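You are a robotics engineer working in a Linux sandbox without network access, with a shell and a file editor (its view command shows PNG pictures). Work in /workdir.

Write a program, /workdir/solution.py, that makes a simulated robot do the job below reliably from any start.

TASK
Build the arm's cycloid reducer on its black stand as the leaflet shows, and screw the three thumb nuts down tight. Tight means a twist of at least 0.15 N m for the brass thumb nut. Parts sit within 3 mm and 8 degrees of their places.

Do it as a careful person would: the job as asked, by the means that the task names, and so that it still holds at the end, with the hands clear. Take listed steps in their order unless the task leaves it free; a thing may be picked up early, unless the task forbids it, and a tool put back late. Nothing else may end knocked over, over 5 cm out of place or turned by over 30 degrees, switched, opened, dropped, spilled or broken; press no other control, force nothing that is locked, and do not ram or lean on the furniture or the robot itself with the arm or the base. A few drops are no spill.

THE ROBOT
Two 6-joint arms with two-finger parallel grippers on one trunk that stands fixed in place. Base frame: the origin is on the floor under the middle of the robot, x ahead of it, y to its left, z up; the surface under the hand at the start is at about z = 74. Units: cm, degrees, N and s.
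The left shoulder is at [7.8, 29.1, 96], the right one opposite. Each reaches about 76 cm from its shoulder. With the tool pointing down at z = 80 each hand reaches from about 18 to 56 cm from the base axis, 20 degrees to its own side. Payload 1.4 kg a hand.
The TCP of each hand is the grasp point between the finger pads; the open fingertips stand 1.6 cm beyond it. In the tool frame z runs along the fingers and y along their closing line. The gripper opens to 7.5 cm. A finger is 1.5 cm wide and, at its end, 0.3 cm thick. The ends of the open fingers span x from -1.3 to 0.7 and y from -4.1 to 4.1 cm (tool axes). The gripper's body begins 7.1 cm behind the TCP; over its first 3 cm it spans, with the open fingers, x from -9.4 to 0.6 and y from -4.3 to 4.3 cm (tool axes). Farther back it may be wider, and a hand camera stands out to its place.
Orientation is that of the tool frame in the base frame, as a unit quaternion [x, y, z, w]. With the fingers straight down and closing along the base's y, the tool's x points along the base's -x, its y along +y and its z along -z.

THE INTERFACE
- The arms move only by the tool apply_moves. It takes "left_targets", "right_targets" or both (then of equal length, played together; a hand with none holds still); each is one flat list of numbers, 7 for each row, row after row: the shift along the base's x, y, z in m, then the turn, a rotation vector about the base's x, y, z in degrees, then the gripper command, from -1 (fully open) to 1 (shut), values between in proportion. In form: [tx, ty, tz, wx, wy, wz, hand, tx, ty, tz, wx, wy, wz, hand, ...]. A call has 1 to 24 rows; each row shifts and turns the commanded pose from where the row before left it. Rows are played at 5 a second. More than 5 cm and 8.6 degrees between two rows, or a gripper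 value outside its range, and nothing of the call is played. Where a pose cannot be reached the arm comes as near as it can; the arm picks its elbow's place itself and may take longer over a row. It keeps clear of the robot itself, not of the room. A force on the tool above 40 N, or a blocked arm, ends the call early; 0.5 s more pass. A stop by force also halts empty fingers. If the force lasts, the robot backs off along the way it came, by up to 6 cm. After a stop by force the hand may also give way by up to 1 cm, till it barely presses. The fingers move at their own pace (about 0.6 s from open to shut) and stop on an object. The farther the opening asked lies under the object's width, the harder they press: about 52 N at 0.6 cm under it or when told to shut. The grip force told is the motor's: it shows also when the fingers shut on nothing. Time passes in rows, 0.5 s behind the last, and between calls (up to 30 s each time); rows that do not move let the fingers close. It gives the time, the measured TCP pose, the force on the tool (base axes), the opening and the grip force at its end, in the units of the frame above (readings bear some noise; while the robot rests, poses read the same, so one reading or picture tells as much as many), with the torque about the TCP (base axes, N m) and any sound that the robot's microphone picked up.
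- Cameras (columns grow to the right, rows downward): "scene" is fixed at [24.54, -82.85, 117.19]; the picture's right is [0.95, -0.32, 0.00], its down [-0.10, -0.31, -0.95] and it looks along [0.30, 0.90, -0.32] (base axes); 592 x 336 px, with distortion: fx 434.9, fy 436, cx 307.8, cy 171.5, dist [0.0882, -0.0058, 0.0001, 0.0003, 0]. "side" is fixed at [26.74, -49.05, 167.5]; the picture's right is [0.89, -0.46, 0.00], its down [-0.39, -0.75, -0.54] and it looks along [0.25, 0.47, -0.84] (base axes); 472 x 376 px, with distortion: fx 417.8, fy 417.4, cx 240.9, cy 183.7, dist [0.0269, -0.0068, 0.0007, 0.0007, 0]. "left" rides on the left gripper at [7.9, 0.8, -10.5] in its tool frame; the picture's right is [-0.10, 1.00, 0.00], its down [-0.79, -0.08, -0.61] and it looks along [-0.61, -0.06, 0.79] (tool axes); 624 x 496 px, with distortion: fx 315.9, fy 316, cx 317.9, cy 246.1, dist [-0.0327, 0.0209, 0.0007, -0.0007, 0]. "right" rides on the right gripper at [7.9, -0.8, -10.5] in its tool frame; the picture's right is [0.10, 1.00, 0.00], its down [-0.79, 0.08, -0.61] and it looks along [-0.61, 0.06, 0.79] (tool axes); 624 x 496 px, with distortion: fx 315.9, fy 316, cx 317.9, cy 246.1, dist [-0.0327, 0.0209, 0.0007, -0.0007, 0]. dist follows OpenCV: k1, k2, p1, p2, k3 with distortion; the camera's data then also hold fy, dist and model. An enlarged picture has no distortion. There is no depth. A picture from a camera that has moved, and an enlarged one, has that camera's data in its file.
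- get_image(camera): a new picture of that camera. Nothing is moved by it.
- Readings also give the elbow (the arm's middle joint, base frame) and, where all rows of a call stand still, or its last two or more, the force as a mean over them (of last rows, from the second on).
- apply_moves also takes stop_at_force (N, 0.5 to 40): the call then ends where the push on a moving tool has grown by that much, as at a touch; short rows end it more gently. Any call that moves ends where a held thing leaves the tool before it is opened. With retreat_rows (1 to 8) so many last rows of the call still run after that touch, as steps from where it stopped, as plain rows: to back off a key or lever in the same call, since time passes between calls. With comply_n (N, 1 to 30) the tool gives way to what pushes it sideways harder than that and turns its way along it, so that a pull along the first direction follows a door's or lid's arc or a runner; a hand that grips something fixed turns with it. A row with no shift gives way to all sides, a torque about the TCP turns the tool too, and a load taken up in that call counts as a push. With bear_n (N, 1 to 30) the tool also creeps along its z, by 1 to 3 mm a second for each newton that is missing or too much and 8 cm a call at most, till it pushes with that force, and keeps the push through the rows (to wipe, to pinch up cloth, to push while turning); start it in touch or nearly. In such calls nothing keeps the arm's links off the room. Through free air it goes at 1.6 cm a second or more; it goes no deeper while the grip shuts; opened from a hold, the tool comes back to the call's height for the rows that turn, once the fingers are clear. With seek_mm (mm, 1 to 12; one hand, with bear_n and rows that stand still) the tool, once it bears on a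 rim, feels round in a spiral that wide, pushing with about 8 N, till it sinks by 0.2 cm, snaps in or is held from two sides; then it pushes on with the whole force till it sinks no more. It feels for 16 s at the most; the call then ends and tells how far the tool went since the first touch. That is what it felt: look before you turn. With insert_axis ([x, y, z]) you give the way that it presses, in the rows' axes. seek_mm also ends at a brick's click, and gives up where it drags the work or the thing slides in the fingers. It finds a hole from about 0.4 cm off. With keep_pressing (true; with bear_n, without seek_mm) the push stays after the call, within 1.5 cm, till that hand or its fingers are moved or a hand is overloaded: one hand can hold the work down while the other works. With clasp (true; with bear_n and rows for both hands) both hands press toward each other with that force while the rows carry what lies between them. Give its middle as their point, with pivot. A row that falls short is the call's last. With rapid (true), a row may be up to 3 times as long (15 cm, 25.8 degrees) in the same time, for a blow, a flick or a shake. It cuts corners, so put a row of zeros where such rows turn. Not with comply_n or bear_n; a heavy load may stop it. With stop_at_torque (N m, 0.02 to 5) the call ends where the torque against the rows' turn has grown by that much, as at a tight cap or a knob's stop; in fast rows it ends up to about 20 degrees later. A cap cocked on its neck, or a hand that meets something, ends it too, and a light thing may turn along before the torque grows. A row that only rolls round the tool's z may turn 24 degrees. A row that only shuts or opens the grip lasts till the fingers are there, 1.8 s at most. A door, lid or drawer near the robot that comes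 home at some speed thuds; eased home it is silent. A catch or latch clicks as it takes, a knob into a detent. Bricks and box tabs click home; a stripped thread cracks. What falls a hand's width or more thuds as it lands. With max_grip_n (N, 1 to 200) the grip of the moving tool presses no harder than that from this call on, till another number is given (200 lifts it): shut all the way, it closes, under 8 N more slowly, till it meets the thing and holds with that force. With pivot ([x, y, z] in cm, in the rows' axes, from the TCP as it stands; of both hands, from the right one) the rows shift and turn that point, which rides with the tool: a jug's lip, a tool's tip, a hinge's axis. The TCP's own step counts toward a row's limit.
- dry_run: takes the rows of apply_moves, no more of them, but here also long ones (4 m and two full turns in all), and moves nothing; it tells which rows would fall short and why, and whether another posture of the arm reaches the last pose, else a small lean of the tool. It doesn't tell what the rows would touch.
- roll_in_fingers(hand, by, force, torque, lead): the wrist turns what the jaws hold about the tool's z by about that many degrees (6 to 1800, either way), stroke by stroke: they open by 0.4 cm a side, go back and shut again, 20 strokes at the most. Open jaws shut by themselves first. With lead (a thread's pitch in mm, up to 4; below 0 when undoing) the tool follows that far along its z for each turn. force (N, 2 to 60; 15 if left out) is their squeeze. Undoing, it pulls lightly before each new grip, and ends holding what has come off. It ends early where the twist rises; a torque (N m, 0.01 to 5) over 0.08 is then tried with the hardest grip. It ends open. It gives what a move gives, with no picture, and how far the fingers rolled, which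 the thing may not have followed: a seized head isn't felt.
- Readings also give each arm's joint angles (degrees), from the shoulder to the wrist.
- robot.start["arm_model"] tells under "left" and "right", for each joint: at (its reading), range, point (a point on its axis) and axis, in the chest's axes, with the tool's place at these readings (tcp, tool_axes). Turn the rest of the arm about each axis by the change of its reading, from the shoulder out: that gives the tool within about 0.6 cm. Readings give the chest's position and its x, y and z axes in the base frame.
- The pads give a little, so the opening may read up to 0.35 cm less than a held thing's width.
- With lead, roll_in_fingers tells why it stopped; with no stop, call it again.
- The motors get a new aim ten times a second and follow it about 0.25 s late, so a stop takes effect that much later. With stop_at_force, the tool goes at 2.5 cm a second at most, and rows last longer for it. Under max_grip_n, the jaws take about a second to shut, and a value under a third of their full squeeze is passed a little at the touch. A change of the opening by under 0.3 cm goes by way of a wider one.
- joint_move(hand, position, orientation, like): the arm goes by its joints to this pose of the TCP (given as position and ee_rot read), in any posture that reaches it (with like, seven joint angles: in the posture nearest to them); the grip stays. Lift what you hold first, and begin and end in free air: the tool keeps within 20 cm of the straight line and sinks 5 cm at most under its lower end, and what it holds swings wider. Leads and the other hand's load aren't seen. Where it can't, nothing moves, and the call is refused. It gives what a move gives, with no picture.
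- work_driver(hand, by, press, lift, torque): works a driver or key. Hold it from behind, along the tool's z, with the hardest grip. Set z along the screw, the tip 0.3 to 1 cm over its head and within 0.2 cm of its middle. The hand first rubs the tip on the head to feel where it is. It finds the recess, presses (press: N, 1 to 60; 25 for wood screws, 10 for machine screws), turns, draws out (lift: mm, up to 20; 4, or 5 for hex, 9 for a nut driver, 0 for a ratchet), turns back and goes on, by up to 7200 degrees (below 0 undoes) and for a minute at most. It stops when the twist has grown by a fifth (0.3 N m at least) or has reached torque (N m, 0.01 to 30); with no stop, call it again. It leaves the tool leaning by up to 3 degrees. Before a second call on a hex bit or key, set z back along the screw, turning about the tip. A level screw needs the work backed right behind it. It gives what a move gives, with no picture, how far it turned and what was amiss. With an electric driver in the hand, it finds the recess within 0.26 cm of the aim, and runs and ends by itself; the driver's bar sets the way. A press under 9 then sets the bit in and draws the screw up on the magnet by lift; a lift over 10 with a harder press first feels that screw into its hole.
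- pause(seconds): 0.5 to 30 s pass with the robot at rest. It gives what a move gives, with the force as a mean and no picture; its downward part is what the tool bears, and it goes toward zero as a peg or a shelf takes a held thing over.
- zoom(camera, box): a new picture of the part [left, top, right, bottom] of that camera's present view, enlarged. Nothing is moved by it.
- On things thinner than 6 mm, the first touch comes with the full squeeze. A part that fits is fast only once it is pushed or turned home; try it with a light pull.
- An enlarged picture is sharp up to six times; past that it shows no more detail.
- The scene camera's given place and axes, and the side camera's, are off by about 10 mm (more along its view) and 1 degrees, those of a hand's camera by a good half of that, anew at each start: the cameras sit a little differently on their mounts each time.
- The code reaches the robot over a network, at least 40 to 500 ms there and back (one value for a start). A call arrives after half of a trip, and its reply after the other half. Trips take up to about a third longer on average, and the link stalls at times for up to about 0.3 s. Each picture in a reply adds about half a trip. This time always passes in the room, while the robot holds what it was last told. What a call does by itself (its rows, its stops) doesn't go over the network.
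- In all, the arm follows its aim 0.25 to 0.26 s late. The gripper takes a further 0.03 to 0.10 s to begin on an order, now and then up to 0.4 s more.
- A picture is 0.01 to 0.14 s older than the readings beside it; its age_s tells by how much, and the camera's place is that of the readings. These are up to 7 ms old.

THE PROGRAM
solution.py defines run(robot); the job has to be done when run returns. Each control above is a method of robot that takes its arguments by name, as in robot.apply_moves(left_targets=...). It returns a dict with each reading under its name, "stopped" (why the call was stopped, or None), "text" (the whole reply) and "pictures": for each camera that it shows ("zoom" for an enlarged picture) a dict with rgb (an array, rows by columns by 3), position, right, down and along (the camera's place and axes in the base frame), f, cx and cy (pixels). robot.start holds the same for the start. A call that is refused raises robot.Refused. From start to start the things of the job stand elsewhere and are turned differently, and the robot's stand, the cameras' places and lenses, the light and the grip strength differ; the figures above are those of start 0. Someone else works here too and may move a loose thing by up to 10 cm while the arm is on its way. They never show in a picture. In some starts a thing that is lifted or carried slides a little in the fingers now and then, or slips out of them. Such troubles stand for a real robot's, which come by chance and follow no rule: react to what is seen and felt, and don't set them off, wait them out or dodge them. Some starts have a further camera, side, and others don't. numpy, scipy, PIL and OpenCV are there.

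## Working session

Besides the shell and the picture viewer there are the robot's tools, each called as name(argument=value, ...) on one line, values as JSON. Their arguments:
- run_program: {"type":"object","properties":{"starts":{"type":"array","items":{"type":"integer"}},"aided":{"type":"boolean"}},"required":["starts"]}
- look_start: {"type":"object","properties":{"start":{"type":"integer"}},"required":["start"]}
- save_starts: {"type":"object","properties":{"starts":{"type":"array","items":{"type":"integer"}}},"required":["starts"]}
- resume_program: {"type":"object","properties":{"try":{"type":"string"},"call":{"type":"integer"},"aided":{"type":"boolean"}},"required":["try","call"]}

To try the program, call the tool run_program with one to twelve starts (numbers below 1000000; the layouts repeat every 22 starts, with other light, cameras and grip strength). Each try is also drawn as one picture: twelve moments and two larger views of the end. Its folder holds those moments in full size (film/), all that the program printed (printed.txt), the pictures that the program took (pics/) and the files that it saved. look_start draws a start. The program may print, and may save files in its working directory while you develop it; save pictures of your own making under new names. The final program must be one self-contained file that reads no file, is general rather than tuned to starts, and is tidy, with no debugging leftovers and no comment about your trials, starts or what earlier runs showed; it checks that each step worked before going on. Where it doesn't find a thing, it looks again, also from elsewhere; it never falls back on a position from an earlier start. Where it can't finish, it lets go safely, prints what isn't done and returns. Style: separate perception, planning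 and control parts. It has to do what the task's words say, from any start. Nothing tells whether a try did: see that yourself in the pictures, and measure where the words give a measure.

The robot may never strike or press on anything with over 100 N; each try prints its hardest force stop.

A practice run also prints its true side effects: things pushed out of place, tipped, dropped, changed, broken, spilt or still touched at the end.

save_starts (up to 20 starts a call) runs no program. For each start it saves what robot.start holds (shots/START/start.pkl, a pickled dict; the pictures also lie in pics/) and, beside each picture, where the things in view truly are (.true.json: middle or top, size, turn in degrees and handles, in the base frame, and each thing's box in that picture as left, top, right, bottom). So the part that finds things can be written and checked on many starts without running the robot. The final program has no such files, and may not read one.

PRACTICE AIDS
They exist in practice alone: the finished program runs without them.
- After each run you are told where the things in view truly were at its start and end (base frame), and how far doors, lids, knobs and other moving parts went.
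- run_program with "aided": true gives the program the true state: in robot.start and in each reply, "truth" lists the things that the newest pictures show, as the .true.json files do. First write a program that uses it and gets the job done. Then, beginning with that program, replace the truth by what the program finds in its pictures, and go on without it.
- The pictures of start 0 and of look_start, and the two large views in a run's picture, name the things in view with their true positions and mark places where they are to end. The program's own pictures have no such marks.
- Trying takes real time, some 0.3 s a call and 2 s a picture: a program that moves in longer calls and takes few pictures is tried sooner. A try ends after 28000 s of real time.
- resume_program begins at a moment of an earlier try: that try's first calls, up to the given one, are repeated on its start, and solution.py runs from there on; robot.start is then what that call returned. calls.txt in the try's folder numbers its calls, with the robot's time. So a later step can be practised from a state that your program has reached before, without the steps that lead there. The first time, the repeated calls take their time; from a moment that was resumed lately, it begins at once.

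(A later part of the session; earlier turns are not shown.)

View /workdir/v/a.png

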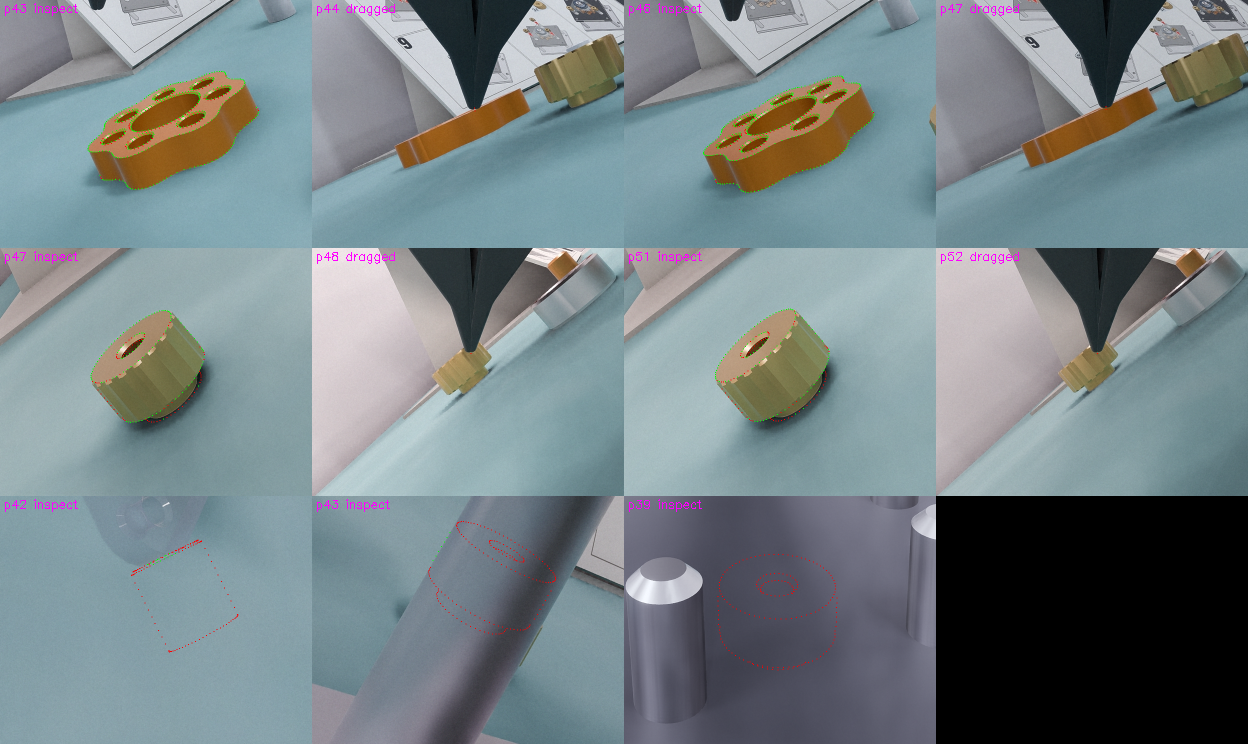

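```bash
cd /workdir; wc -l src/*.py; cat src/00_head.py src/10_geom.py src/20_body.py src/25_things.py
```

```text
    20 src/00_head.py
   160 src/10_geom.py
    97 src/20_body.py
   176 src/25_things.py
   196 src/30_vision.py
    71 src/34_calibration.py
   354 src/36_detect.py
   358 src/40_plan.py
   214 src/50_arm.py
   251 src/55_scout.py
   298 src/60_job.py
  2195 total
"""Assembles the cycloid reducer on its stand and tightens the three thumb nuts.

The file has five parts: geometry, models of the things, perception, planning and control;
the job itself comes last. Lengths are in cm, angles in radians, poses are 4 x 4 matrices.
"""
import itertools

import cv2
import numpy as np
from scipy.optimize import least_squares
from scipy.spatial import ConvexHull
from scipy.spatial.transform import Rotation

cv2.setNumThreads(1)


class Setback(Exception):
    """A step did not work; another attempt may."""


# ======================================================================================
# Geometry
# ======================================================================================

DEG = np.pi / 180
EX, EY, EZ = np.eye(3)
HANDS = ("left", "right")


def turn(vector):
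    """Rotation matrix of a rotation vector."""
    return cv2.Rodrigues(np.asarray(vector, float))[0]


def turn_vector(matrix):
    return Rotation.from_matrix(matrix[:3, :3]).as_rotvec()


def pose(rotation=None, place=(0, 0, 0)):
    result = np.eye(4)
    if rotation is not None:
        result[:3, :3] = rotation
    result[:3, 3] = place
    return result


def upright(place, yaw=0.0):
    return pose(turn(EZ * yaw), place)


def inverse(frame):
    return pose(frame[:3, :3].T, -frame[:3, :3].T @ frame[:3, 3])


def carry(frame, points):
    """Points given in a frame, expressed in that frame's parent."""
    return np.asarray(points, float) @ frame[:3, :3].T + frame[:3, 3]


def shifted(frame, shift):
    return pose(frame[:3, :3], frame[:3, 3] + shift)


def nudged(frame, step):
    """The frame after a shift (step[:3]) and a turn (step[3:]) in its own axes."""
    return frame @ pose(turn(step[3:]), step[:3])


def difference(frame, other):
    """The step that nudges the frame onto the other."""
    relative = inverse(frame) @ other
    return np.r_[relative[:3, 3], turn_vector(relative)]


def between(first, last, share):
    return nudged(first, difference(first, last) * share)


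def length(vectors):
    return np.linalg.norm(vectors, axis=-1)


def unit(vectors):
    return vectors / np.maximum(length(vectors), 1e-9)[..., None]


def heading(vector):
    return np.arctan2(vector[1], vector[0])


def toward(angle):
    return np.stack([np.cos(angle), np.sin(angle), np.zeros_like(angle)], -1)


def wrap(angle, period=2 * np.pi):
    return (angle + period / 2) % period - period / 2


def lean(frame):
    """Angle between the frame's z axis and its parent's."""
    return np.arccos(np.clip(frame[2, 2], -1, 1))


def hand_axes(yaw, tilt, roll=0.0):
    """Tool orientation with the fingers tilted from straight down toward the heading yaw."""
    return turn(EZ * yaw) @ turn(-EY * tilt) @ np.diag([-1.0, 1.0, -1.0]) @ turn(EZ * roll)


class Kinematics:
    """One arm. Its joints are: base turn, shoulder, elbow, wrist pitch, wrist yaw and roll."""

    AXES = np.array([EZ, EY, EY, EY, EZ, EX])
    LINKS = np.array([[2, 0, 0], [0, 0, 26.4], [24.5, 0, 6], [7.4, 0, 0], [0, 0, 0], [16.63, 0, -4.4]])
    TOOL = np.array([[0.0, 0, 1], [0, 1, 0], [-1, 0, 0]])

    def __init__(self, hand):
        self.side = 1 if hand == "left" else -1
        self.base = np.array([6.0, 30.0 * self.side, 96.0])
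        self.limits = DEG * np.array([[-145, 145], [-88, 118], [-76, 85], [-88, 88], [-88, 88], [-118, 118]])
        along = unit(np.array([-0.609, -0.06 * self.side, 0.791]))
        right = unit(np.cross(along, EZ))
        self.mount = pose(np.c_[right, np.cross(along, right), along], [7.94, 0.78 * self.side, -10.46])

    def from_reading(self, angles):
        turn_, shoulder, _, elbow, pitch, yaw, roll = angles
        return DEG * np.array([-self.side * turn_, shoulder, elbow - 90, pitch,
                               self.side * (yaw - 90), -self.side * roll])

    def chain(self, joints):
        """Each joint's place and axis, and the tool's pose."""
        rotation, place = np.eye(3), self.base
        places, axes = np.empty((6, 3)), np.empty((6, 3))
        for index in range(6):
            places[index], axes[index] = place, rotation @ self.AXES[index]
            rotation = rotation @ turn(self.AXES[index] * joints[index])
            place = place + rotation @ self.LINKS[index]
        return places, axes, pose(rotation @ self.TOOL, place)

    def forward(self, joints):
        return self.chain(joints)[2]

    def jacobian(self, joints, point):
        """How a point that rides with the tool, and the tool's orientation, move with each joint."""
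        places, axes, _ = self.chain(joints)
        return np.r_[np.cross(axes, point - places).T, axes.T]

    def load(self, joints):
        """Roughly the torque in N m that the arm's weight puts on each joint."""
        places, axes, tool = self.chain(joints)
        centres = np.array([places[1:3].mean(0), places[2:4].mean(0), places[4], carry(tool, [-4.4, 0, -10])])
        weights = np.array([0.137, 0.098, 0.078, 0.078])[:, None] * (np.arange(6) < np.c_[[2, 3, 4, 6]])
        levers = centres[:, None] - places
        return (weights * (levers[..., 0] * axes[:, 1] - levers[..., 1] * axes[:, 0])).sum(0)

    def solve(self, tool):
        """Joint angles for tool poses (one or an array of them); NaN where out of reach."""
        axes = tool[..., :3, :3] @ self.TOOL.T
        wrist = tool[..., :3, 3] - axes @ self.LINKS[5] - self.base
        base = np.arctan2(wrist[..., 1], wrist[..., 0])
        cos, sin = np.cos(base)[..., None], np.sin(base)[..., None]
        ahead = cos * axes[..., 0, :] + sin * axes[..., 1, :]
        across = cos * axes[..., 1, :] - sin * axes[..., 0, :]
        pitch = np.arctan2(-axes[..., 2, 0], ahead[..., 0])
        yaw = np.arcsin(np.clip(across[..., 0], -1, 1))
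        roll = np.arctan2(-across[..., 2], across[..., 1])
        out = length(wrist[..., :2]) - self.LINKS[0, 0] - self.LINKS[3, 0] * np.cos(pitch)
        up = wrist[..., 2] + self.LINKS[3, 0] * np.sin(pitch)
        upper, lower, span = length(self.LINKS[1]), length(self.LINKS[2]), np.hypot(out, up)
        with np.errstate(invalid="ignore"):
            bend = np.arccos((span ** 2 - upper ** 2 - lower ** 2) / (2 * upper * lower))
        shoulder = np.arctan2(out, up) - np.arctan2(lower * np.sin(bend), upper + lower * np.cos(bend))
        elbow = bend - np.arctan2(self.LINKS[2, 0], self.LINKS[2, 2])
        return np.stack([base, shoulder, elbow, pitch - shoulder - elbow, yaw, roll], -1)

    def room(self, joints):
        """The smallest angle that any joint has left to its limit; negative if there is none."""
        left = np.minimum(joints - self.limits[:, 0], self.limits[:, 1] - joints)
        return np.nan_to_num(left, nan=-1.0).min(-1)


# ======================================================================================
# Models of the things
# ======================================================================================

class Shape:
    """What a thing looks like (edges) and what room it takes (upright tubes, convex blocks)."""

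    def __init__(self, step=0.1):
        self.step = step
        self.points, self.tangents, self.bright = np.zeros((3, 0, 3))
        self.walls = np.zeros((0, 4))
        self.tubes = np.zeros((0, 6))
        self.blocks = []

    def curve(self, points, tangents, bright=0.0):
        """Edge samples; bright points to the brighter side where that is known."""
        self.points = np.vstack([self.points, points])
        self.tangents = np.vstack([self.tangents, np.broadcast_to(tangents, points.shape)])
        self.bright = np.vstack([self.bright, np.broadcast_to(bright, points.shape)])
        return self

    def ring(self, radius, height, at=(0, 0), outside=0, count=None):
        """A level circular edge; outside is 1 if it is brighter outside, -1 if inside."""
        count = count or max(12, int(2 * np.pi * radius / self.step))
        outward = toward((np.arange(count) + 0.5) * 2 * np.pi / count)
        return self.curve([at[0], at[1], height] + radius * outward, np.cross(EZ, outward), outside * outward)

    def line(self, start, end, bright=0.0, count=None):
        start, end = np.asarray(start, float), np.asarray(end, float)
        count = count or max(2, int(length(end - start) / self.step))
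        shares = (np.arange(count)[:, None] + 0.5) / count
        return self.curve(start + shares * (end - start), unit(end - start), bright)

    def tube(self, inner, outer, low, high, at=(0, 0)):
        self.tubes = np.vstack([self.tubes, [at[0], at[1], inner, outer, low, high]])
        return self

    def wall(self, radius, low, high, at=(0, 0), count=None):
        """The two straight outlines of an upright cylinder."""
        count = count or max(2, int((high - low) / self.step))
        heights = low + (np.arange(count) + 0.5) / count * (high - low)
        self.walls = np.vstack([self.walls] + [[at[0], at[1], z, side * radius] for z in heights for side in (1, -1)])
        return self

    def block(self, corners):
        self.blocks.append(np.unique(ConvexHull(corners).equations.round(6), axis=0))
        return self

    def add(self, other, frame=np.eye(4), edges=True):
        """Takes in another shape that stands upright at the given pose."""
        def moved(rows):
            return np.c_[rows[:, :2] @ frame[:2, :2].T + frame[:2, 3], rows[:, 2:]]

        if edges:
            self.curve(carry(frame, other.points), other.tangents @ frame[:3, :3].T, other.bright @ frame[:3, :3].T)
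            self.walls = np.vstack([self.walls, moved(other.walls) + [0, 0, frame[2, 3], 0]])
        self.tubes = np.vstack([self.tubes, moved(other.tubes) + [0, 0, 0, 0, frame[2, 3], frame[2, 3]]])
        self.blocks += [planes @ inverse(frame) for planes in other.blocks]
        return self

    def edges(self, eye):
        """Points, tangents and bright sides of all edges for an eye given in the thing's frame."""
        if not len(self.walls):
            return self.points, self.tangents, self.bright
        centres, radii = self.walls[:, :3], self.walls[:, 3]
        sight = eye[:2] - centres[:, :2]
        spread = np.sign(radii) * np.arccos(np.minimum(np.abs(radii) / length(sight), 1))
        outline = centres + np.abs(radii)[:, None] * toward(heading(sight.T) + spread)
        return (np.vstack([self.points, outline]), np.vstack([self.tangents, np.tile(EZ, (len(radii), 1))]),
                np.vstack([self.bright, np.zeros_like(outline)]))

    def hides(self, points, eye, margin):
        """Which of the points this thing, grown by the margin, hides from the eye."""
        rays = eye - points
        rays[np.abs(rays) < 1e-9] = 1e-9
        hidden = np.zeros(len(points), bool)
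        if len(self.tubes):
            x, y, inner, outer, low, high = self.tubes.T[:, :, None]
            ends = np.stack([low - margin - points[:, 2], high + margin - points[:, 2]]) / rays[:, 2]
            enter, leave = np.maximum(ends.min(0), 0), np.minimum(ends.max(0), 1)
            dx, dy = points[:, 0] - x, points[:, 1] - y
            nearest = np.clip(-(dx * rays[:, 0] + dy * rays[:, 1]) / (rays[:, :2] ** 2).sum(1), enter, leave)
            radii = [np.hypot(dx + at * rays[:, 0], dy + at * rays[:, 1]) for at in (nearest, enter, leave)]
            hidden = ((enter < leave) & (radii[0] < outer + margin)
                      & (np.maximum(radii[1], radii[2]) > inner - margin)).any(0)
        for planes in self.blocks:
            rate = rays @ planes[:, :3].T + 1e-12
            crossing = -(points @ planes[:, :3].T + planes[:, 3] - margin) / rate
            enter = np.where(rate < 0, crossing, 0).max(1).clip(0)
            hidden |= enter < np.where(rate > 0, crossing, 1).min(1)
        return hidden


def box_corners(low, high):
    return np.array(list(itertools.product(*zip(low, high))), float)


TABLE = 74.0
PLATE_HEIGHT = 6.2
TRAY_HEIGHT = 1.0
BEAM = np.array([[-8, -43.2, 80.3], [16.5, 43.2, 86.1]])  # the bar that carries the arms
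TRUNK = np.array([[-20, -36, 86], [14, 36, 140]])
ECCENTRICITY = 0.2
PINS = 3.4 * toward(np.arange(8) * np.pi / 4)
STUDS = 6.2 * toward(np.arange(3) * 2 * np.pi / 3)
PIN_TOP, SHAFT_TOP, SPIGOT_TOP, STUD_TOP = 1.2, 0.98, 2.3, 4.0
THREAD_START, THREAD_END, PITCH = 3.3, 2.7, 0.1  # heights of a nut's underside, and its way per turn


def stand_shape():
    """Origin: the middle of the plate's top. The x axis points at the stud that faces an edge."""
    shape = Shape(0.15)
    for at in PINS:
        shape.ring(0.3, 1.066, at, -1, 14).ring(0.183, 1.21, at, 0, 10).ring(0.3, 0, at, 1, 10)
        shape.wall(0.3, 0.1, 0.9, at, 3).tube(0, 0.3, 0, 1.066, at).tube(0, 0.183, 0, 1.21, at)
    for at in STUDS:
        shape.wall(0.3, 2.7, 3.7, at, 6).ring(0.2, 4.01, at, 0, 10).ring(0.3, 2.72, at, 0, 12)
        shape.tube(0, 0.3, 0, 3.89, at)
    shape.ring(0.255, 2.2, outside=-1, count=14).ring(0.155, SPIGOT_TOP, count=10)
    shape.tube(0, 0.255, 0, 2.2).tube(0, 0.155, 0, SPIGOT_TOP)
    for outward in toward(np.arange(4) * np.pi / 2):
        along = np.cross(EZ, outward)
        corner, middle = 6.6 * (outward + along), 7.786 * outward - 0.135 * EZ
        shape.ring(0.449, 0.016, corner, -1, 20).ring(0.197, 0.016, corner, 1, 12)
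        shape.line(middle - 7 * along, middle + 7 * along, outward, 25)
    return shape.block(box_corners([-7.7, -7.7, -0.8], [7.7, 7.7, -0.1]))


def shaft_shape():
    """The motor's shaft; its flat faces -x."""
    arc = toward(np.linspace(-2.2, 2.2, 24))
    shape = Shape(0.03).curve(0.39 * arc + SHAFT_TOP * EZ, np.cross(EZ, arc), -arc)
    shape.line([-0.27, -0.28, SHAFT_TOP], [-0.27, 0.28, SHAFT_TOP], EX, 24)
    return shape.tube(0, 0.255, 0, 2.25)


def sleeve(radius, bore, height, chamfer, countersink):
    shape = Shape(max(0.08, radius / 12))
    shape.tube(bore, radius, chamfer, height - max(chamfer, countersink))
    shape.tube(bore + countersink, radius - chamfer, 0, height).wall(radius, 0.15, height - 0.15, count=10)
    shape.ring(radius, height - chamfer).ring(radius - chamfer, height).ring(radius, chamfer)
    return shape.ring(bore + countersink, height).ring(bore, height - countersink)


def bearing_shape(radius, bore, height, seal):
    shape = sleeve(radius, bore, height, 0.082, 0.094)
    return shape.ring(seal[0], height + 0.006, outside=-1).ring(seal[1], height + 0.006, outside=1)


def cam_shapes():
    core = Shape(0.08).ring(0.85, 1).ring(0.85, 0).wall(0.85, 0.1, 0.9).tube(0, 0.85, 0, 0.9).tube(0.7, 0.85, 0, 1)
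    hole, flat = (-ECCENTRICITY, 0), -ECCENTRICITY - 0.283
    marks = Shape(0.07).ring(0.48, 1, hole).ring(0.417, 0.937, hole)
    return core, marks.line([flat, -0.27, 0.96], [flat, 0.27, 0.96], count=14)


def disc_shape():
    angles = (np.arange(140) + 0.5) * 2 * np.pi / 140
    outward = unit(3.4 * toward(angles) + 8 * ECCENTRICITY * toward(8 * angles))
    outline = 3.4 * toward(angles) + ECCENTRICITY * toward(8 * angles) - 0.63 * outward
    shape = Shape(0.14).curve(outline + EZ, np.cross(EZ, outward)).curve(outline, np.cross(EZ, outward))
    shape.ring(1.323, 0.95).ring(1.374, 1).tube(1.323, 2.56, 0, 0.93)
    for lobe in toward(np.arange(7) * 2 * np.pi / 7):
        shape.ring(0.437, 0.95, 2.004 * lobe).ring(0.489, 1, 2.004 * lobe).tube(0, 0.85, 0, 0.93, 2.11 * lobe)
    return shape


def flange_shapes():
    core = Shape(0.14).ring(2.4, 0.735).ring(2.4, 1.135).ring(1.252, 4.177).ring(1.129, 4.3)
    core.ring(0.394, 4.3, outside=1, count=40).wall(1.252, 2.6, 4.0)
    core.tube(0, 2.4, 0.735, 1.135).tube(0, 1.252, 1.1, 4.177).tube(0, 1.129, 1.1, 4.3)
    marks = Shape()
    for at in 2.0 * toward(np.arange(7) * 2 * np.pi / 7):
        marks.wall(0.2, 0.08, 0.65, at, 6).ring(0.2, 0.06, at).tube(0, 0.2, 0.06, 0.735, at)
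    return core, marks


def cover_shapes():
    core = Shape(0.17).ring(2.6, 0.8).ring(2.6, 2.05).ring(1.37, 2.05).wall(2.6, 0.9, 2.0).tube(1.37, 2.6, 0.8, 2.05)
    marks, corners = Shape(0.2), []
    for stud, following in zip(STUDS, np.roll(STUDS, -1, 0)):
        arc, outward = toward(heading(stud) + np.linspace(-1, 1, 9) * np.pi / 3), 1.09 * unit(stud + following)
        for level in (0 * EZ, 0.8 * EZ):
            marks.line(stud + outward + level, following + outward + level)
            marks.curve(stud + 1.09 * arc + level, np.cross(EZ, arc))
            corners.extend(stud + 1.09 * arc[::2] + level)
        marks.ring(0.47, 0.8, stud)
        for share in (0.2, 0.55, 0.8, 1):
            marks.tube(0, 4.15 - 3.1 * share, 0, 0.8, share * stud)
    return core, marks.block(corners)


def nut_shape():
    shape = Shape(0.1).ring(1.147, 1.4).ring(1.166, 0.35).wall(1.183, 0.47, 1.23).ring(0.79, 0)
    shape.ring(0.407, 1.4, count=30).ring(0.33, 1.285, count=30)
    return shape.tube(0.33, 1.166, 0.35, 1.285).tube(0.407, 1.147, 0.35, 1.4).tube(0.33, 0.79, 0, 0.35)


class Kind:
    """A sort of part. Its frame lies in the middle of its underside.

    shapes: the round core, and the marks that tell how it is turned. fold: the order of its symmetry,
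    0 if it is round. grip: the width between the fingers and the height of their tips. face: the
    colour of its top, and the radii between which that colour lies.
    """

    def __init__(self, name, count, radius, height, shapes, fold, grip, face):
        self.name, self.count, self.radius, self.height, self.fold = name, count, radius, height, fold
        self.width, self.grip_height = grip
        self.colour, *self.face = face
        core, marks = shapes if isinstance(shapes, tuple) else (shapes, None)
        self.core = core
        self.shape = Shape().add(core).add(marks or Shape())
        self.marks = marks and marks.add(core, edges=False)
        self.size = np.hypot(2 * radius, height)


CAM = Kind("eccentric cam", 1, 0.85, 1.0, cam_shapes(), 1, (1.7, 0.2), ("warm", 0.5, 0.85))
SMALL_BEARING = Kind("small red bearing", 1, 1.3, 1.0, bearing_shape(1.3, 0.867, 1.004, (1.027, 1.167)),
                     0, (2.6, 0.2), ("warm", 1.027, 1.167))
DISC = Kind("lobed disc", 1, 2.97, 1.0, disc_shape(), 7, (5.75, 0.2), ("warm", 1.33, 2.6))
ROLLER = Kind("bronze roller", 8, 0.6, 1.8, sleeve(0.6, 0.318, 1.805, 0.112, 0.07),
              0, (1.2, 0.85), ("warm", 0.33, 0.6))
FLANGE = Kind("output flange", 1, 2.4, 4.3, flange_shapes(), 7, (2.5, 2.2), ("white", 0.394, 1.2))
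LARGE_BEARING = Kind("large black bearing", 1, 2.1, 1.1, bearing_shape(2.1, 1.271, 1.107, (1.576, 1.847)),
                     0, (4.2, 0.25), ("dark", 1.576, 1.847))
SPACER = Kind("white spacer", 3, 0.8, 1.9, sleeve(0.8, 0.327, 1.905, 0.054, 0.087),
              0, (1.6, 0.5), ("white", 0.33, 0.8))
COVER = Kind("cover", 1, 7.3, 2.1, cover_shapes(), 3, (5.2, 1.0), ("blue", 1.37, 2.6))
NUT = Kind("brass thumb nut", 3, 1.2, 1.4, nut_shape(), 0, (2.4, 0.35), ("warm", 0.36, 1.16))
KINDS = (CAM, SMALL_BEARING, DISC, ROLLER, FLANGE, LARGE_BEARING, SPACER, COVER, NUT)
GEAR = (CAM, SMALL_BEARING, DISC)

FINGERTIP = np.array([[0.65, 0, 1.6], [-0.63, 0, 1.6]])
TIP_CORNERS = box_corners((-0.63, -0.3, 1.6), (0.65, 0.3, 1.6))  # of both fingers when they are shut
FINGER_SECTIONS = np.array([[1.6, -0.63, 0.3], [-1.15, -3.0, 0.78], [-5.0, -7.2, 2.36]])  # z, back x, thickness
LENS = 315.9, np.array([317.9, 246.1]), np.array([624, 496])


def finger_shape(gap):
    """Both fingers in the tool's frame."""
    shape = Shape()
    corners = np.array([[0.65, 0.011, 1.6], [-0.627, 0, 1.59], [-2.632, 0.029, -0.8], [-4.234, 0.176, -2.4],
                        [0.596, 0.18, 1.502], [0.547, 0.27, 1.6], [0.538, 0.759, -1.147], [0.524, 2.356, -5.0]])
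    sections = [box_corners([back, 0, z], [0.68, thickness, z]) for z, back, thickness in FINGER_SECTIONS]
    for side in (1, -1):
        def placed(points):
            return (points + EY * gap / 2) * [1, side, 1]

        front, back, waist, root, tip, *outer = placed(corners)
        shape.line(front, back, -side * EY, 12).line(back, waist, -side * EY, 20).line(waist, root, -side * EY, 12)
        shape.line(tip - 0.06 * EY, tip + 0.06 * EY, EZ, 6)
        shape.line(*outer[:2], side * EY, 24).line(*outer[1:], side * EY, 30)
        shape.block(placed(np.vstack(sections[:2]))).block(placed(np.vstack(sections[1:])))
    return shape.block(box_corners([-9.4, -5.5, -12], [0.6, 5.5, -5]))


def hand_points(gap, mount):
    """Points on the hand's skin in the tool's frame, and the berth that each of them needs."""
    points = []
    for z in (1.6, 1.2, 0.7, 0.1, -0.5, -1.15, -2.0, -3.0, -4.0, -5.0):
        back, thickness = (np.interp(-z, -FINGER_SECTIONS[:, 0], FINGER_SECTIONS[:, k]) for k in (1, 2))
        across = np.linspace(back, 0.68, 3 if z > 1 else 5)
        section = [(x, thickness) for x in across] + [(back, 0), (0.68, 0)]
        points += [(x, side * (gap / 2 + y), z, 0.15 + 0.05 * (1.6 - z)) for x, y in section for side in (1, -1)]
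    body = itertools.product((-9.4, -4.4, 0.6), np.linspace(-5, 5, 5), (-5.5, -10))
    wrist = [[-4.4, 0, z] + 3.5 * outward for z in (-14, -19) for outward in toward(np.arange(6) * np.pi / 3)]
    camera = carry(mount, list(itertools.product((-1.2, 1.2), (-0.3, 1.2), (-2.7, -1.5, -0.3))))
    stalk = np.linspace(camera.mean(0), [0, 0, -12], 6)
    points += [(*point, 0.6) for point in (*body, *wrist, *camera, *stalk)]
    return np.array(points)[:, :3], np.array(points)[:, 3]
```

```bash
cd /workdir; cat src/40_plan.py
```

```text
# ======================================================================================
# Planning
# ======================================================================================

TILTS = np.arange(-32, 69, 2) * DEG
YAWS = np.arange(42) * 2 * np.pi / 42 - np.pi / 2
HAND_AXES = np.array([[hand_axes(yaw, tilt) for yaw in YAWS] for tilt in TILTS])
ROLLED_AXES = np.array([hand_axes(*DEG * np.array(angles))
                        for angles in itertools.product(range(-64, 65, 8), range(18, 69, 3), range(-104, 105, 8))])
PINCH = np.array([0, 0, 1.0])
WIDEST = 7.5


class Seat:
    """A place on the stand for a part of one kind; heights are those of the part's underside.

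    entry: the height at which the part meets what it has to slip over. release: the height at which
    the fingers let go. slack: how far off its place it may be as it enters.
    """

    def __init__(self, kind, place, yaw, entry, slack, release=None):
        self.kind, self.frame, self.entry, self.slack = kind, upright(place, yaw), entry, slack
        self.height = self.frame[2, 3]
        self.release = self.height if release is None else release

    def at(self, height):
        return shifted(self.frame, EZ * (height - self.height))


def open_seats(scene):
    """The seats that are still empty, in the leaflet's order.

    The rollers begin where they turn the disc into mesh most easily; the studs are taken from the far side.
    """
    eccentric, disc_yaw = scene.eccentric, scene.disc_yaw
    pins = sorted(PINS, key=lambda pin: abs(abs(wrap(heading(pin) - heading(eccentric))) - 62 * DEG))
    studs = sorted(STUDS, key=lambda stud: -length(carry(scene.stand, stud)))
    seats = [Seat(CAM, eccentric, heading(eccentric), SPIGOT_TOP, 0.1),
             Seat(SMALL_BEARING, eccentric, 0, CAM.height, 0.07),
             Seat(DISC, eccentric, disc_yaw, SMALL_BEARING.height, 0.09, release=0.4),
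             *(Seat(ROLLER, pin, 0, PIN_TOP, 0.1, release=0.55) for pin in pins),
             Seat(FLANGE, 0.265 * EZ, disc_yaw, 1.565, 0.11),
             Seat(LARGE_BEARING, 1.4 * EZ, 0, 4.565, 0.12, release=1.6),
             *(Seat(SPACER, stud, 0, STUD_TOP, 0.11) for stud in studs),
             Seat(COVER, SPACER.height * EZ, 0, STUD_TOP, 0.11),
             *(Seat(NUT, stud + THREAD_START * EZ, 0, STUD_TOP, 0.09) for stud in studs)]
    return [seat for seat in seats
            if not any(part.kind is seat.kind and length(part.foot - seat.frame[:3, 3]) < 1 for part in scene.fitted)]


class Obstacles:
    """What the hand has to keep off: upright boxes with rounded corners, on a map of the ground's height."""

    def __init__(self, scene, without=None):
        self.chart, self.ground, self.shunned = scene.chart, scene.ground, scene.shunned
        boxes = [(*BEAM.mean(0)[:2], 0, *(BEAM[1] - BEAM[0])[:2] / 2 - 0.5, 0.5, BEAM[1, 2])]
        boxes += [(6, y, 0, 0, 0, 6, 100) for y in (30, -30)]
        shape = Shape()
        if scene.stand is not None:
            shape.add(scene.assembly(without), scene.stand, edges=False)
            boxes += [(*scene.stand[:2, 3], heading(scene.stand[:, 0]), half, half, 0.5, top)
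                      for half, top in ((7.4, TABLE + PLATE_HEIGHT), (8.6, TABLE + 1))]
        for part in scene.loose:
            if part is not without and part.lying:
                boxes.append((*part.foot[:2], part.yaw, part.kind.height / 2 - 0.3, part.kind.radius - 0.3, 0.3,
                              part.foot[2] + 2 * part.kind.radius))
            elif part is not without:
                shape.add(part.kind.shape, upright(part.foot, part.yaw), edges=False)
        columns = np.unique(shape.tubes[:, [0, 1, 3, 5]], axis=0)
        self.boxes = np.array(boxes + [(x, y, 0, 0, 0, radius, top) for x, y, radius, top in columns])

    def _near(self, points, reach):
        """For each box, the points within reach of it, how far beside it they are and how far above."""
        low, high = points.min(0) - reach, points.max(0) + reach
        for x, y, yaw, half_x, half_y, radius, top in self.boxes:
            size = np.hypot(half_x, half_y) + radius
            if top > low[2] and low[0] - size < x < high[0] + size and low[1] - size < y < high[1] + size:
                index = np.nonzero(points[:, 2] < top + reach)[0]
                local = np.abs((points[index, :2] - (x, y)) @ turn(EZ * yaw)[:2, :2]) - (half_x, half_y)
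                yield index, length(local.clip(0)) + local.max(1).clip(None, 0) - radius, points[index, 2] - top

    def clearance(self, points, ground=True):
        flat = points.reshape(-1, 3)
        free = flat[:, 2] - ground * self.ground[self.chart.cells(flat)]
        for index, beside, above in self._near(flat, 2):
            free[index] = np.minimum(free[index], np.maximum(beside, above))
        return free.reshape(points.shape[:-1])

    def lift(self, points, margin):
        """How far each point has to rise to pass over everything by the margin."""
        flat = points.reshape(-1, 3)
        free = flat[:, 2] - self.ground[self.chart.cells(flat)]
        by_beam = length(flat[:, :2] - flat[:, :2].clip(*BEAM[:, :2])) < 4.5
        free[by_beam] = np.minimum(free, flat[:, 2] - BEAM[1, 2] - 2.5)[by_beam]
        for index, beside, above in self._near(flat, margin):
            free[index] = np.minimum(free[index], np.where(beside < margin, above, np.inf))
        return np.maximum(margin - free, 0).reshape(points.shape[:-1])


def poses_of(axes, places):
    tools = np.zeros(axes.shape[:-2] + (4, 4))
    tools[..., :3, :3], tools[..., :3, 3], tools[..., 3, 3] = axes, places, 1
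    return tools


def swept(tools, points):
    """Points of the tool's frame at each of several poses."""
    return points @ np.swapaxes(tools[..., :3, :3], -1, -2) + tools[..., None, :3, 3]


def grasps(part):
    """The tool poses, by tilt and yaw, that pinch a part where it is.

    A hand that lies flat to reach far takes the part higher up and nearer, to keep its camera off the table.
    """
    kind, axes = part.kind, turn(EZ * part.yaw) @ HAND_AXES
    flat = ((TILTS - 48 * DEG) / (10 * DEG)).clip(0, 1)
    heights = kind.grip_height + flat * min(kind.height - kind.grip_height - 0.7, 1)
    setbacks = flat * min(0.1 * kind.width, 0.4)
    if part.lying:
        heights, setbacks = np.full(len(TILTS), 0.2), 0.25 * kind.height * np.sign(TILTS)
    lowest_tip = (axes[..., 2, :] @ (FINGERTIP - PINCH).T).min(-1, keepdims=True)
    pinch = part.foot + EZ * (heights[:, None, None] - lowest_tip) - setbacks[:, None, None] * toward(part.yaw + YAWS)
    return poses_of(axes, pinch - axes @ PINCH)


def opening_for(kind):
    return min(kind.width + 1.6, WIDEST)


def stretch_costs(joints):
    elbow = -joints[..., 2] / DEG
    return 1.5 * (elbow / 30 - 1).clip(0) ** 2 + ((elbow - 50) / 6).clip(0) ** 2


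def off_body(points):
    """How far points are from the robot's own body."""
    return np.min([length(points - points.clip(*box)) for box in (BEAM, TRUNK)], 0)


def posture_costs(model, tools, obstacles, gap, watched=PINCH):
    """How awkward each tool pose is, with the camera watching a point of the tool's frame."""
    joints = model.rough_joints(tools)
    room = model.kinematics.room(joints)
    costs, usable = np.full(room.shape, np.inf), room > 3 * DEG
    if usable.any():
        points, berths = hand_points(gap, model.mount)
        skin = swept(tools[usable], points)
        shortfall = (berths - obstacles.clearance(skin)).max(-1).clip(0)
        crowded = (4 - off_body(skin[:, ::3]).min(-1)).clip(0)
        sight_line = np.linspace(watched, model.mount[:3, 3], 24)[2:]
        blocked = obstacles.clearance(swept(tools[usable], sight_line)).min(-1) < 0.3
        cramped = (1 - room[usable] / (20 * DEG)).clip(0)
        twisted = length(joints[usable][:, 4:] / (60 * DEG, 80 * DEG))
        costs[usable] = (40 * shortfall + 0.5 * crowded ** 2 + 2 * blocked + 3 * cramped ** 2 + twisted ** 2
                         + stretch_costs(joints[usable]))
    for axes in obstacles.shunned:
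        costs += 1.5 * np.exp(-((tools[..., :3, :3] - axes) ** 2).sum((-1, -2)) / (25 * DEG) ** 2)
    return costs


def grasp_costs(model, part, obstacles, gap):
    tools = grasps(part)
    costs = posture_costs(model, tools, obstacles, gap) + ((TILTS[:, None] - 14 * DEG) / (35 * DEG)) ** 2
    raised = model.rough_joints(upright(5 * EZ) @ tools)
    costs += np.where(model.kinematics.room(raised) > 3 * DEG, stretch_costs(raised), np.inf)
    if part.lying:
        askew = np.abs(wrap(YAWS, np.pi))
        costs += np.where(askew < 25 * DEG, (askew / (8 * DEG)) ** 2, np.inf)
    elif part.kind is DISC:
        costs[:, np.arange(len(YAWS)) % 3 > 0] = np.inf
    return costs


def seat_costs(model, scene, seat, obstacles):
    """Costs of the grasps at a seat. The flange is held more aslant, so that the camera sees its pins."""
    part = Part(seat.kind, scene.stand @ seat.at(seat.release))
    least, most = DEG * np.array((28, 34) if seat.kind is FLANGE else (4, 26))
    off_tilt = (TILTS - TILTS.clip(least, most))[:, None] / ((5 if seat.kind is FLANGE else 9) * DEG)
    return grasp_costs(model, part, obstacles, seat.kind.width + 0.7) + np.minimum(off_tilt ** 2, 2 * abs(off_tilt))


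def carry_costs(first, last, fold):
    """Costs of taking a part with one grasp and leaving it with another, by its turn, the tilt and the first yaw."""
    count = len(YAWS)
    period = count // (fold or count)
    last = np.tile(last.reshape(len(last), -1, period).min(1), count // period)
    return np.array([first + np.roll(last, -turns, 1) for turns in range(period)])


class Carry:
    """One move of a part: to its seat, to a pose of the tool over a spot where it is set down, or by a pull."""

    def __init__(self, cost, part, hand=None, grasp=None, spot=None, pull=None):
        self.cost, self.part, self.hand, self.grasp, self.spot, self.pull = cost, part, hand, grasp, spot, pull


def free_spots(scene, obstacles, kind, bases, count=3):
    """Bare places on the table, handy to arms that stand at the given bases."""
    places = scene.chart.places
    level = np.dstack([places, np.full(places.shape[:2], TABLE + 0.5)])
    free = scene.bare.copy()
    free[free] = obstacles.clearance(level[free]) > 0.2
    room = cv2.distanceTransform(free.astype(np.uint8), cv2.DIST_L2, 5) * scene.chart.cell - kind.radius
    score = 100 + 2 * np.minimum(room, 4.5) - sum(((length(places - base[:2]) - 42) / 7) ** 2 for base in bases)
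    return [np.r_[places[cell], TABLE] for cell in peaks(score * (room > 1.5), 1, 4 / scene.chart.cell, count)]


def plan_carry(models, scene, parts, seat):
    """The best next carry that brings one of the parts to the seat or closer to it."""
    everything = Obstacles(scene)
    placing = {hand: seat_costs(model, scene, seat, everything) for hand, model in models.items()}
    options, picking = [Carry(np.inf, parts[0])], {}
    for part, (hand, model) in itertools.product(parts, models.items()):
        picking[part, hand] = grasp_costs(model, part, Obstacles(scene, part), opening_for(part.kind))
        if not part.lying:
            costs = carry_costs(picking[part, hand], placing[hand], part.kind.fold)[0]
            options.append(Carry(costs.min(), part, hand, grasps(part)[np.unravel_index(costs.argmin(), costs.shape)]))
    detour = 3.0
    part = min(picking, key=lambda key: picking[key].min() + 5 * key[0].lying)[0]
    easiest = min(picking[part, hand].min() for hand in models)
    drag = plan_drag(models, scene, part) if easiest > 20 else options[0]
    if drag.cost + 15 < easiest:
        note("plan drag", part.kind.name, part.foot, easiest, drag.cost, drag.hand, drag.pull)  #dev
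        return drag
    if min(option.cost for option in options) > easiest + min(costs.min() for costs in placing.values()) + detour:
        for hands in itertools.product(models, repeat=2):
            if picking[part, hands[0]].min() + placing[hands[1]].min() + detour < min(o.cost for o in options):
                options += relays(models, scene, part, hands, picking[part, hands[0]] + detour, placing[hands[1]])
    note("plan", seat.kind.name, [(o.hand, o.cost, o.spot is not None) for o in sorted(options, key=lambda o: o.cost)[:3]], [(h, c.min()) for h, c in placing.items()])  #dev
    return min(options, key=lambda option: option.cost)


def relays(models, scene, part, hands, picking, placing):
    """Carries by the first hand to spots from which the second can take the part to its seat.

    A part that lies on its side is stood up on the way by tilting the hand.
    """
    kind, obstacles = part.kind, Obstacles(scene, part)
    for spot in free_spots(scene, obstacles, kind, [models[hand].kinematics.base for hand in hands]):
        standing = Part(kind, upright(spot))
        tools = grasps(standing)
        leaving, taking = (posture_costs(models[hand], tools, obstacles, opening_for(kind)) for hand in hands)
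        onward = carry_costs(placing, taking, kind.fold).min((1, 2), keepdims=True)
        for tipping in (-43, -40, 40, 43) if part.lying else (0,):
            tilts = np.arange(len(TILTS)) + tipping
            tipped = np.where(((tilts >= 0) & (tilts < len(TILTS)))[:, None], np.roll(leaving, -tipping, 0), np.inf)
            costs = carry_costs(picking, tipped, kind.fold) + onward - 0.5 * (abs(tipping) > 40)
            if np.isfinite(costs.min()):
                turns, tilt, yaw = np.unravel_index(costs.argmin(), costs.shape)
                yaws = (yaw + np.arange(turns, len(YAWS), len(costs))) % len(YAWS)
                axes = tools[tilt + tipping, yaws[tipped[tilt, yaws].argmin()], :3, :3]
                yield Carry(costs.min(), part, hands[0], grasps(part)[tilt, yaw], pose(axes, spot))


def plan_drag(models, scene, part):
    """How the shut fingertips, pressing on a part that cannot be pinched, best draw it to where it can be."""
    def touching(axes, point):
        lowest = TIP_CORNERS[(axes[:, 2] @ TIP_CORNERS.T).argmin(1)]
        return poses_of(axes, point - np.einsum("nij,nj->ni", axes, lowest))

    kind, obstacles, options, handy = part.kind, Obstacles(scene, part), [Carry(np.inf, part)], {}
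    top = 2 * part.centre - part.foot
    ahead = 0 if part.lying else np.mean(kind.face) * (1 if kind.face[1] > 2 else -1)
    for hand, model in models.items():
        axes = turn(EZ * heading(top - model.kinematics.base)) @ ROLLED_AXES
        handy[hand] = axes[np.argsort(posture_costs(model, touching(axes, top), obstacles, 0))[:150]]
    for distance, direction in itertools.product((4, 8), toward(YAWS[::3])):
        pull, rim = distance * direction, part.foot + kind.radius * toward(YAWS) + 0.5 * EZ
        hindered = (obstacles.clearance(np.linspace(rim, rim + pull, 9)[1:]) < 0.2).any(1).mean()
        moved = Part(kind, shifted(part.frame, pull))
        onward = min(60, *(grasp_costs(model, moved, obstacles, opening_for(kind)).min() for model in models.values()))
        for hand, model in models.items():
            tools = touching(handy[hand], top + ahead * direction)
            costs = sum(weight * posture_costs(model, upright(share * pull) @ tools, obstacles, 0)
                        for share, weight in ((0, 0.5), (0.3, 0.2), (0.6, 0.15), (1, 0.15)))
            cost = costs.min() + 0.3 * onward + 40 * hindered + 0.2 * distance
            options.append(Carry(cost, part, hand, tools[costs.argmin()], pull=pull))
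    return min(options, key=lambda option: option.cost)


def resting_spot(model, scene, tool, load):
    """Where and how the hand can set down what it holds without tilting it."""
    obstacles, options = Obstacles(scene), []
    for spot in free_spots(scene, obstacles, load.kind, [model.kinematics.base]):
        tools = np.array([upright(spot, yaw) for yaw in YAWS]) @ shifted(tool, -Part(load.kind, tool @ load.frame).foot)
        costs = posture_costs(model, tools, obstacles, opening_for(load.kind))
        options.append((costs.min(), pose(tools[costs.argmin(), :3, :3], spot)))
    if not options:
        raise Setback("there is no free place on the table")
    return min(options, key=lambda option: option[0])[1]


def best_turn(model, scene, seat, held):
    """Of the turns about its axis that leave a held part fit for its seat, the one that suits the arm."""
    count = seat.kind.fold or 60
    turns = np.array([upright((0, 0, 0), yaw) for yaw in np.arange(count) * 2 * np.pi / count])
    costs = sum(posture_costs(model, scene.stand @ seat.at(height) @ turns @ inverse(held), Obstacles(scene),
                              seat.kind.width + 0.7) for height in (seat.release, seat.entry + 1.8))
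    note("best turn", costs.min() / 2)  #dev
    return turns[costs.argmin()] if np.isfinite(costs.min()) else None


def plan_stroke(models, scene, nut):
    """The hand and the run of tool poses, about the origin, that best turn a nut clockwise on its stud."""
    seated, options = Part(NUT, scene.stand @ upright(np.r_[nut.foot[:2], THREAD_END])), []
    for hand, model in models.items():
        costs = grasp_costs(model, seated, Obstacles(scene, nut), opening_for(NUT))
        gains = np.where(costs < 6, 4.5 - costs, -1000)
        totals = np.cumsum([np.roll(gains, step, 1) for step in range(24)], 0)
        steps, tilt, first = np.unravel_index(totals.argmax(), totals.shape)
        options.append((totals.max(), hand, upright(-seated.foot) @ grasps(seated)[tilt, first - np.arange(steps + 1)]))
        note("stroke", hand, totals.max(), steps, TILTS[tilt] / DEG)  #dev
    return max(options, key=lambda option: option[0])[1:]


def viewpoint(model, obstacles, target, distance, tilt=5 * DEG, swing=0.0, roll=0.0):
    """Cost and tool pose of a view of the target over the fingers, as near to the wish as the arm allows."""
    ray = unit(np.array([0, (105 - LENS[1][1]) / LENS[0], 1]))
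    watched = carry(model.mount, distance * ray)
    tilts, swings = np.arange(-20, 56, 5) * DEG, np.arange(-60, 61, 15) * DEG
    bearing = heading(target - model.kinematics.base)
    axes = np.array([[hand_axes(bearing + s, t, roll) for s in swings] for t in tilts])
    tools = poses_of(axes, target - axes @ watched)
    costs = posture_costs(model, tools, obstacles, WIDEST, watched)
    costs += ((tilts[:, None] - tilt) / (12 * DEG)) ** 2 + ((swings - swing) / (25 * DEG)) ** 2
    costs += 3 * obstacles.lift(swept(tools, hand_points(WIDEST, model.mount)[0]), 2).max(-1)
    return costs.min(), tools[np.unravel_index(costs.argmin(), costs.shape)]


def route(model, obstacles, start, goal, points):
    """Legs of joint angles (up, across, down) that take points of the tool's frame over all obstacles."""
    path = np.linspace(start, goal, int(np.abs(goal - start).max() / (3 * DEG)) + 2)
    tools = np.array([model.tool(joints) for joints in path])
    lifts = obstacles.lift(swept(tools, points), 1.8).max(1).clip(0, 20)
    lifts = np.minimum(np.maximum.accumulate(np.r_[lifts[1:], 0].clip(lifts)),
                       np.maximum.accumulate(np.r_[0, lifts[:-1]].clip(lifts)[::-1])[::-1])
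    raised = np.array([model.joints(shifted(tool, EZ * lift)) for tool, lift in zip(tools, lifts)])
    if model.kinematics.room(raised).min() < DEG:
        offsets = tools[:, :3, 3] - model.kinematics.base
        span = np.hypot(length(offsets[:, :2]) - 2, offsets[:, 2])
        angles = np.arcsin(((offsets[:, 2] + 1.3 * lifts) / span).clip(-1, 1)) - np.arcsin(offsets[:, 2] / span)
        raised = path - np.outer(angles, np.eye(6)[1])
    return [raised[:1]] * int(lifts[0] > 0.3) + [raised[1:]] + [path[-1:]] * int(lifts[-1] > 0)


def paced(kinematics, waypoints, pace):
    """Joint angles row by row along the waypoints, starting and ending gently."""
    tools = [kinematics.forward(joints) for joints in waypoints]
    steps = np.array([difference(*pair) for pair in zip(tools, tools[1:])])
    rows = np.max([length(steps[:, :3]) / 4, length(steps[:, 3:]) / (6.5 * DEG),
                   np.abs(np.diff(waypoints, axis=0)).max(1) / (10 * DEG)], 0) / pace + 1e-6
    count = int(np.ceil(rows.sum() + 1.2))
    speeds = np.minimum(0.4 * np.minimum(np.arange(count) + 1, count - np.arange(count)) ** 2, 1)
    progress = np.cumsum(speeds) / speeds.sum() * rows.sum()
    return np.array([np.interp(progress, np.r_[0, np.cumsum(rows)], column) for column in np.transpose(waypoints)]).T
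```

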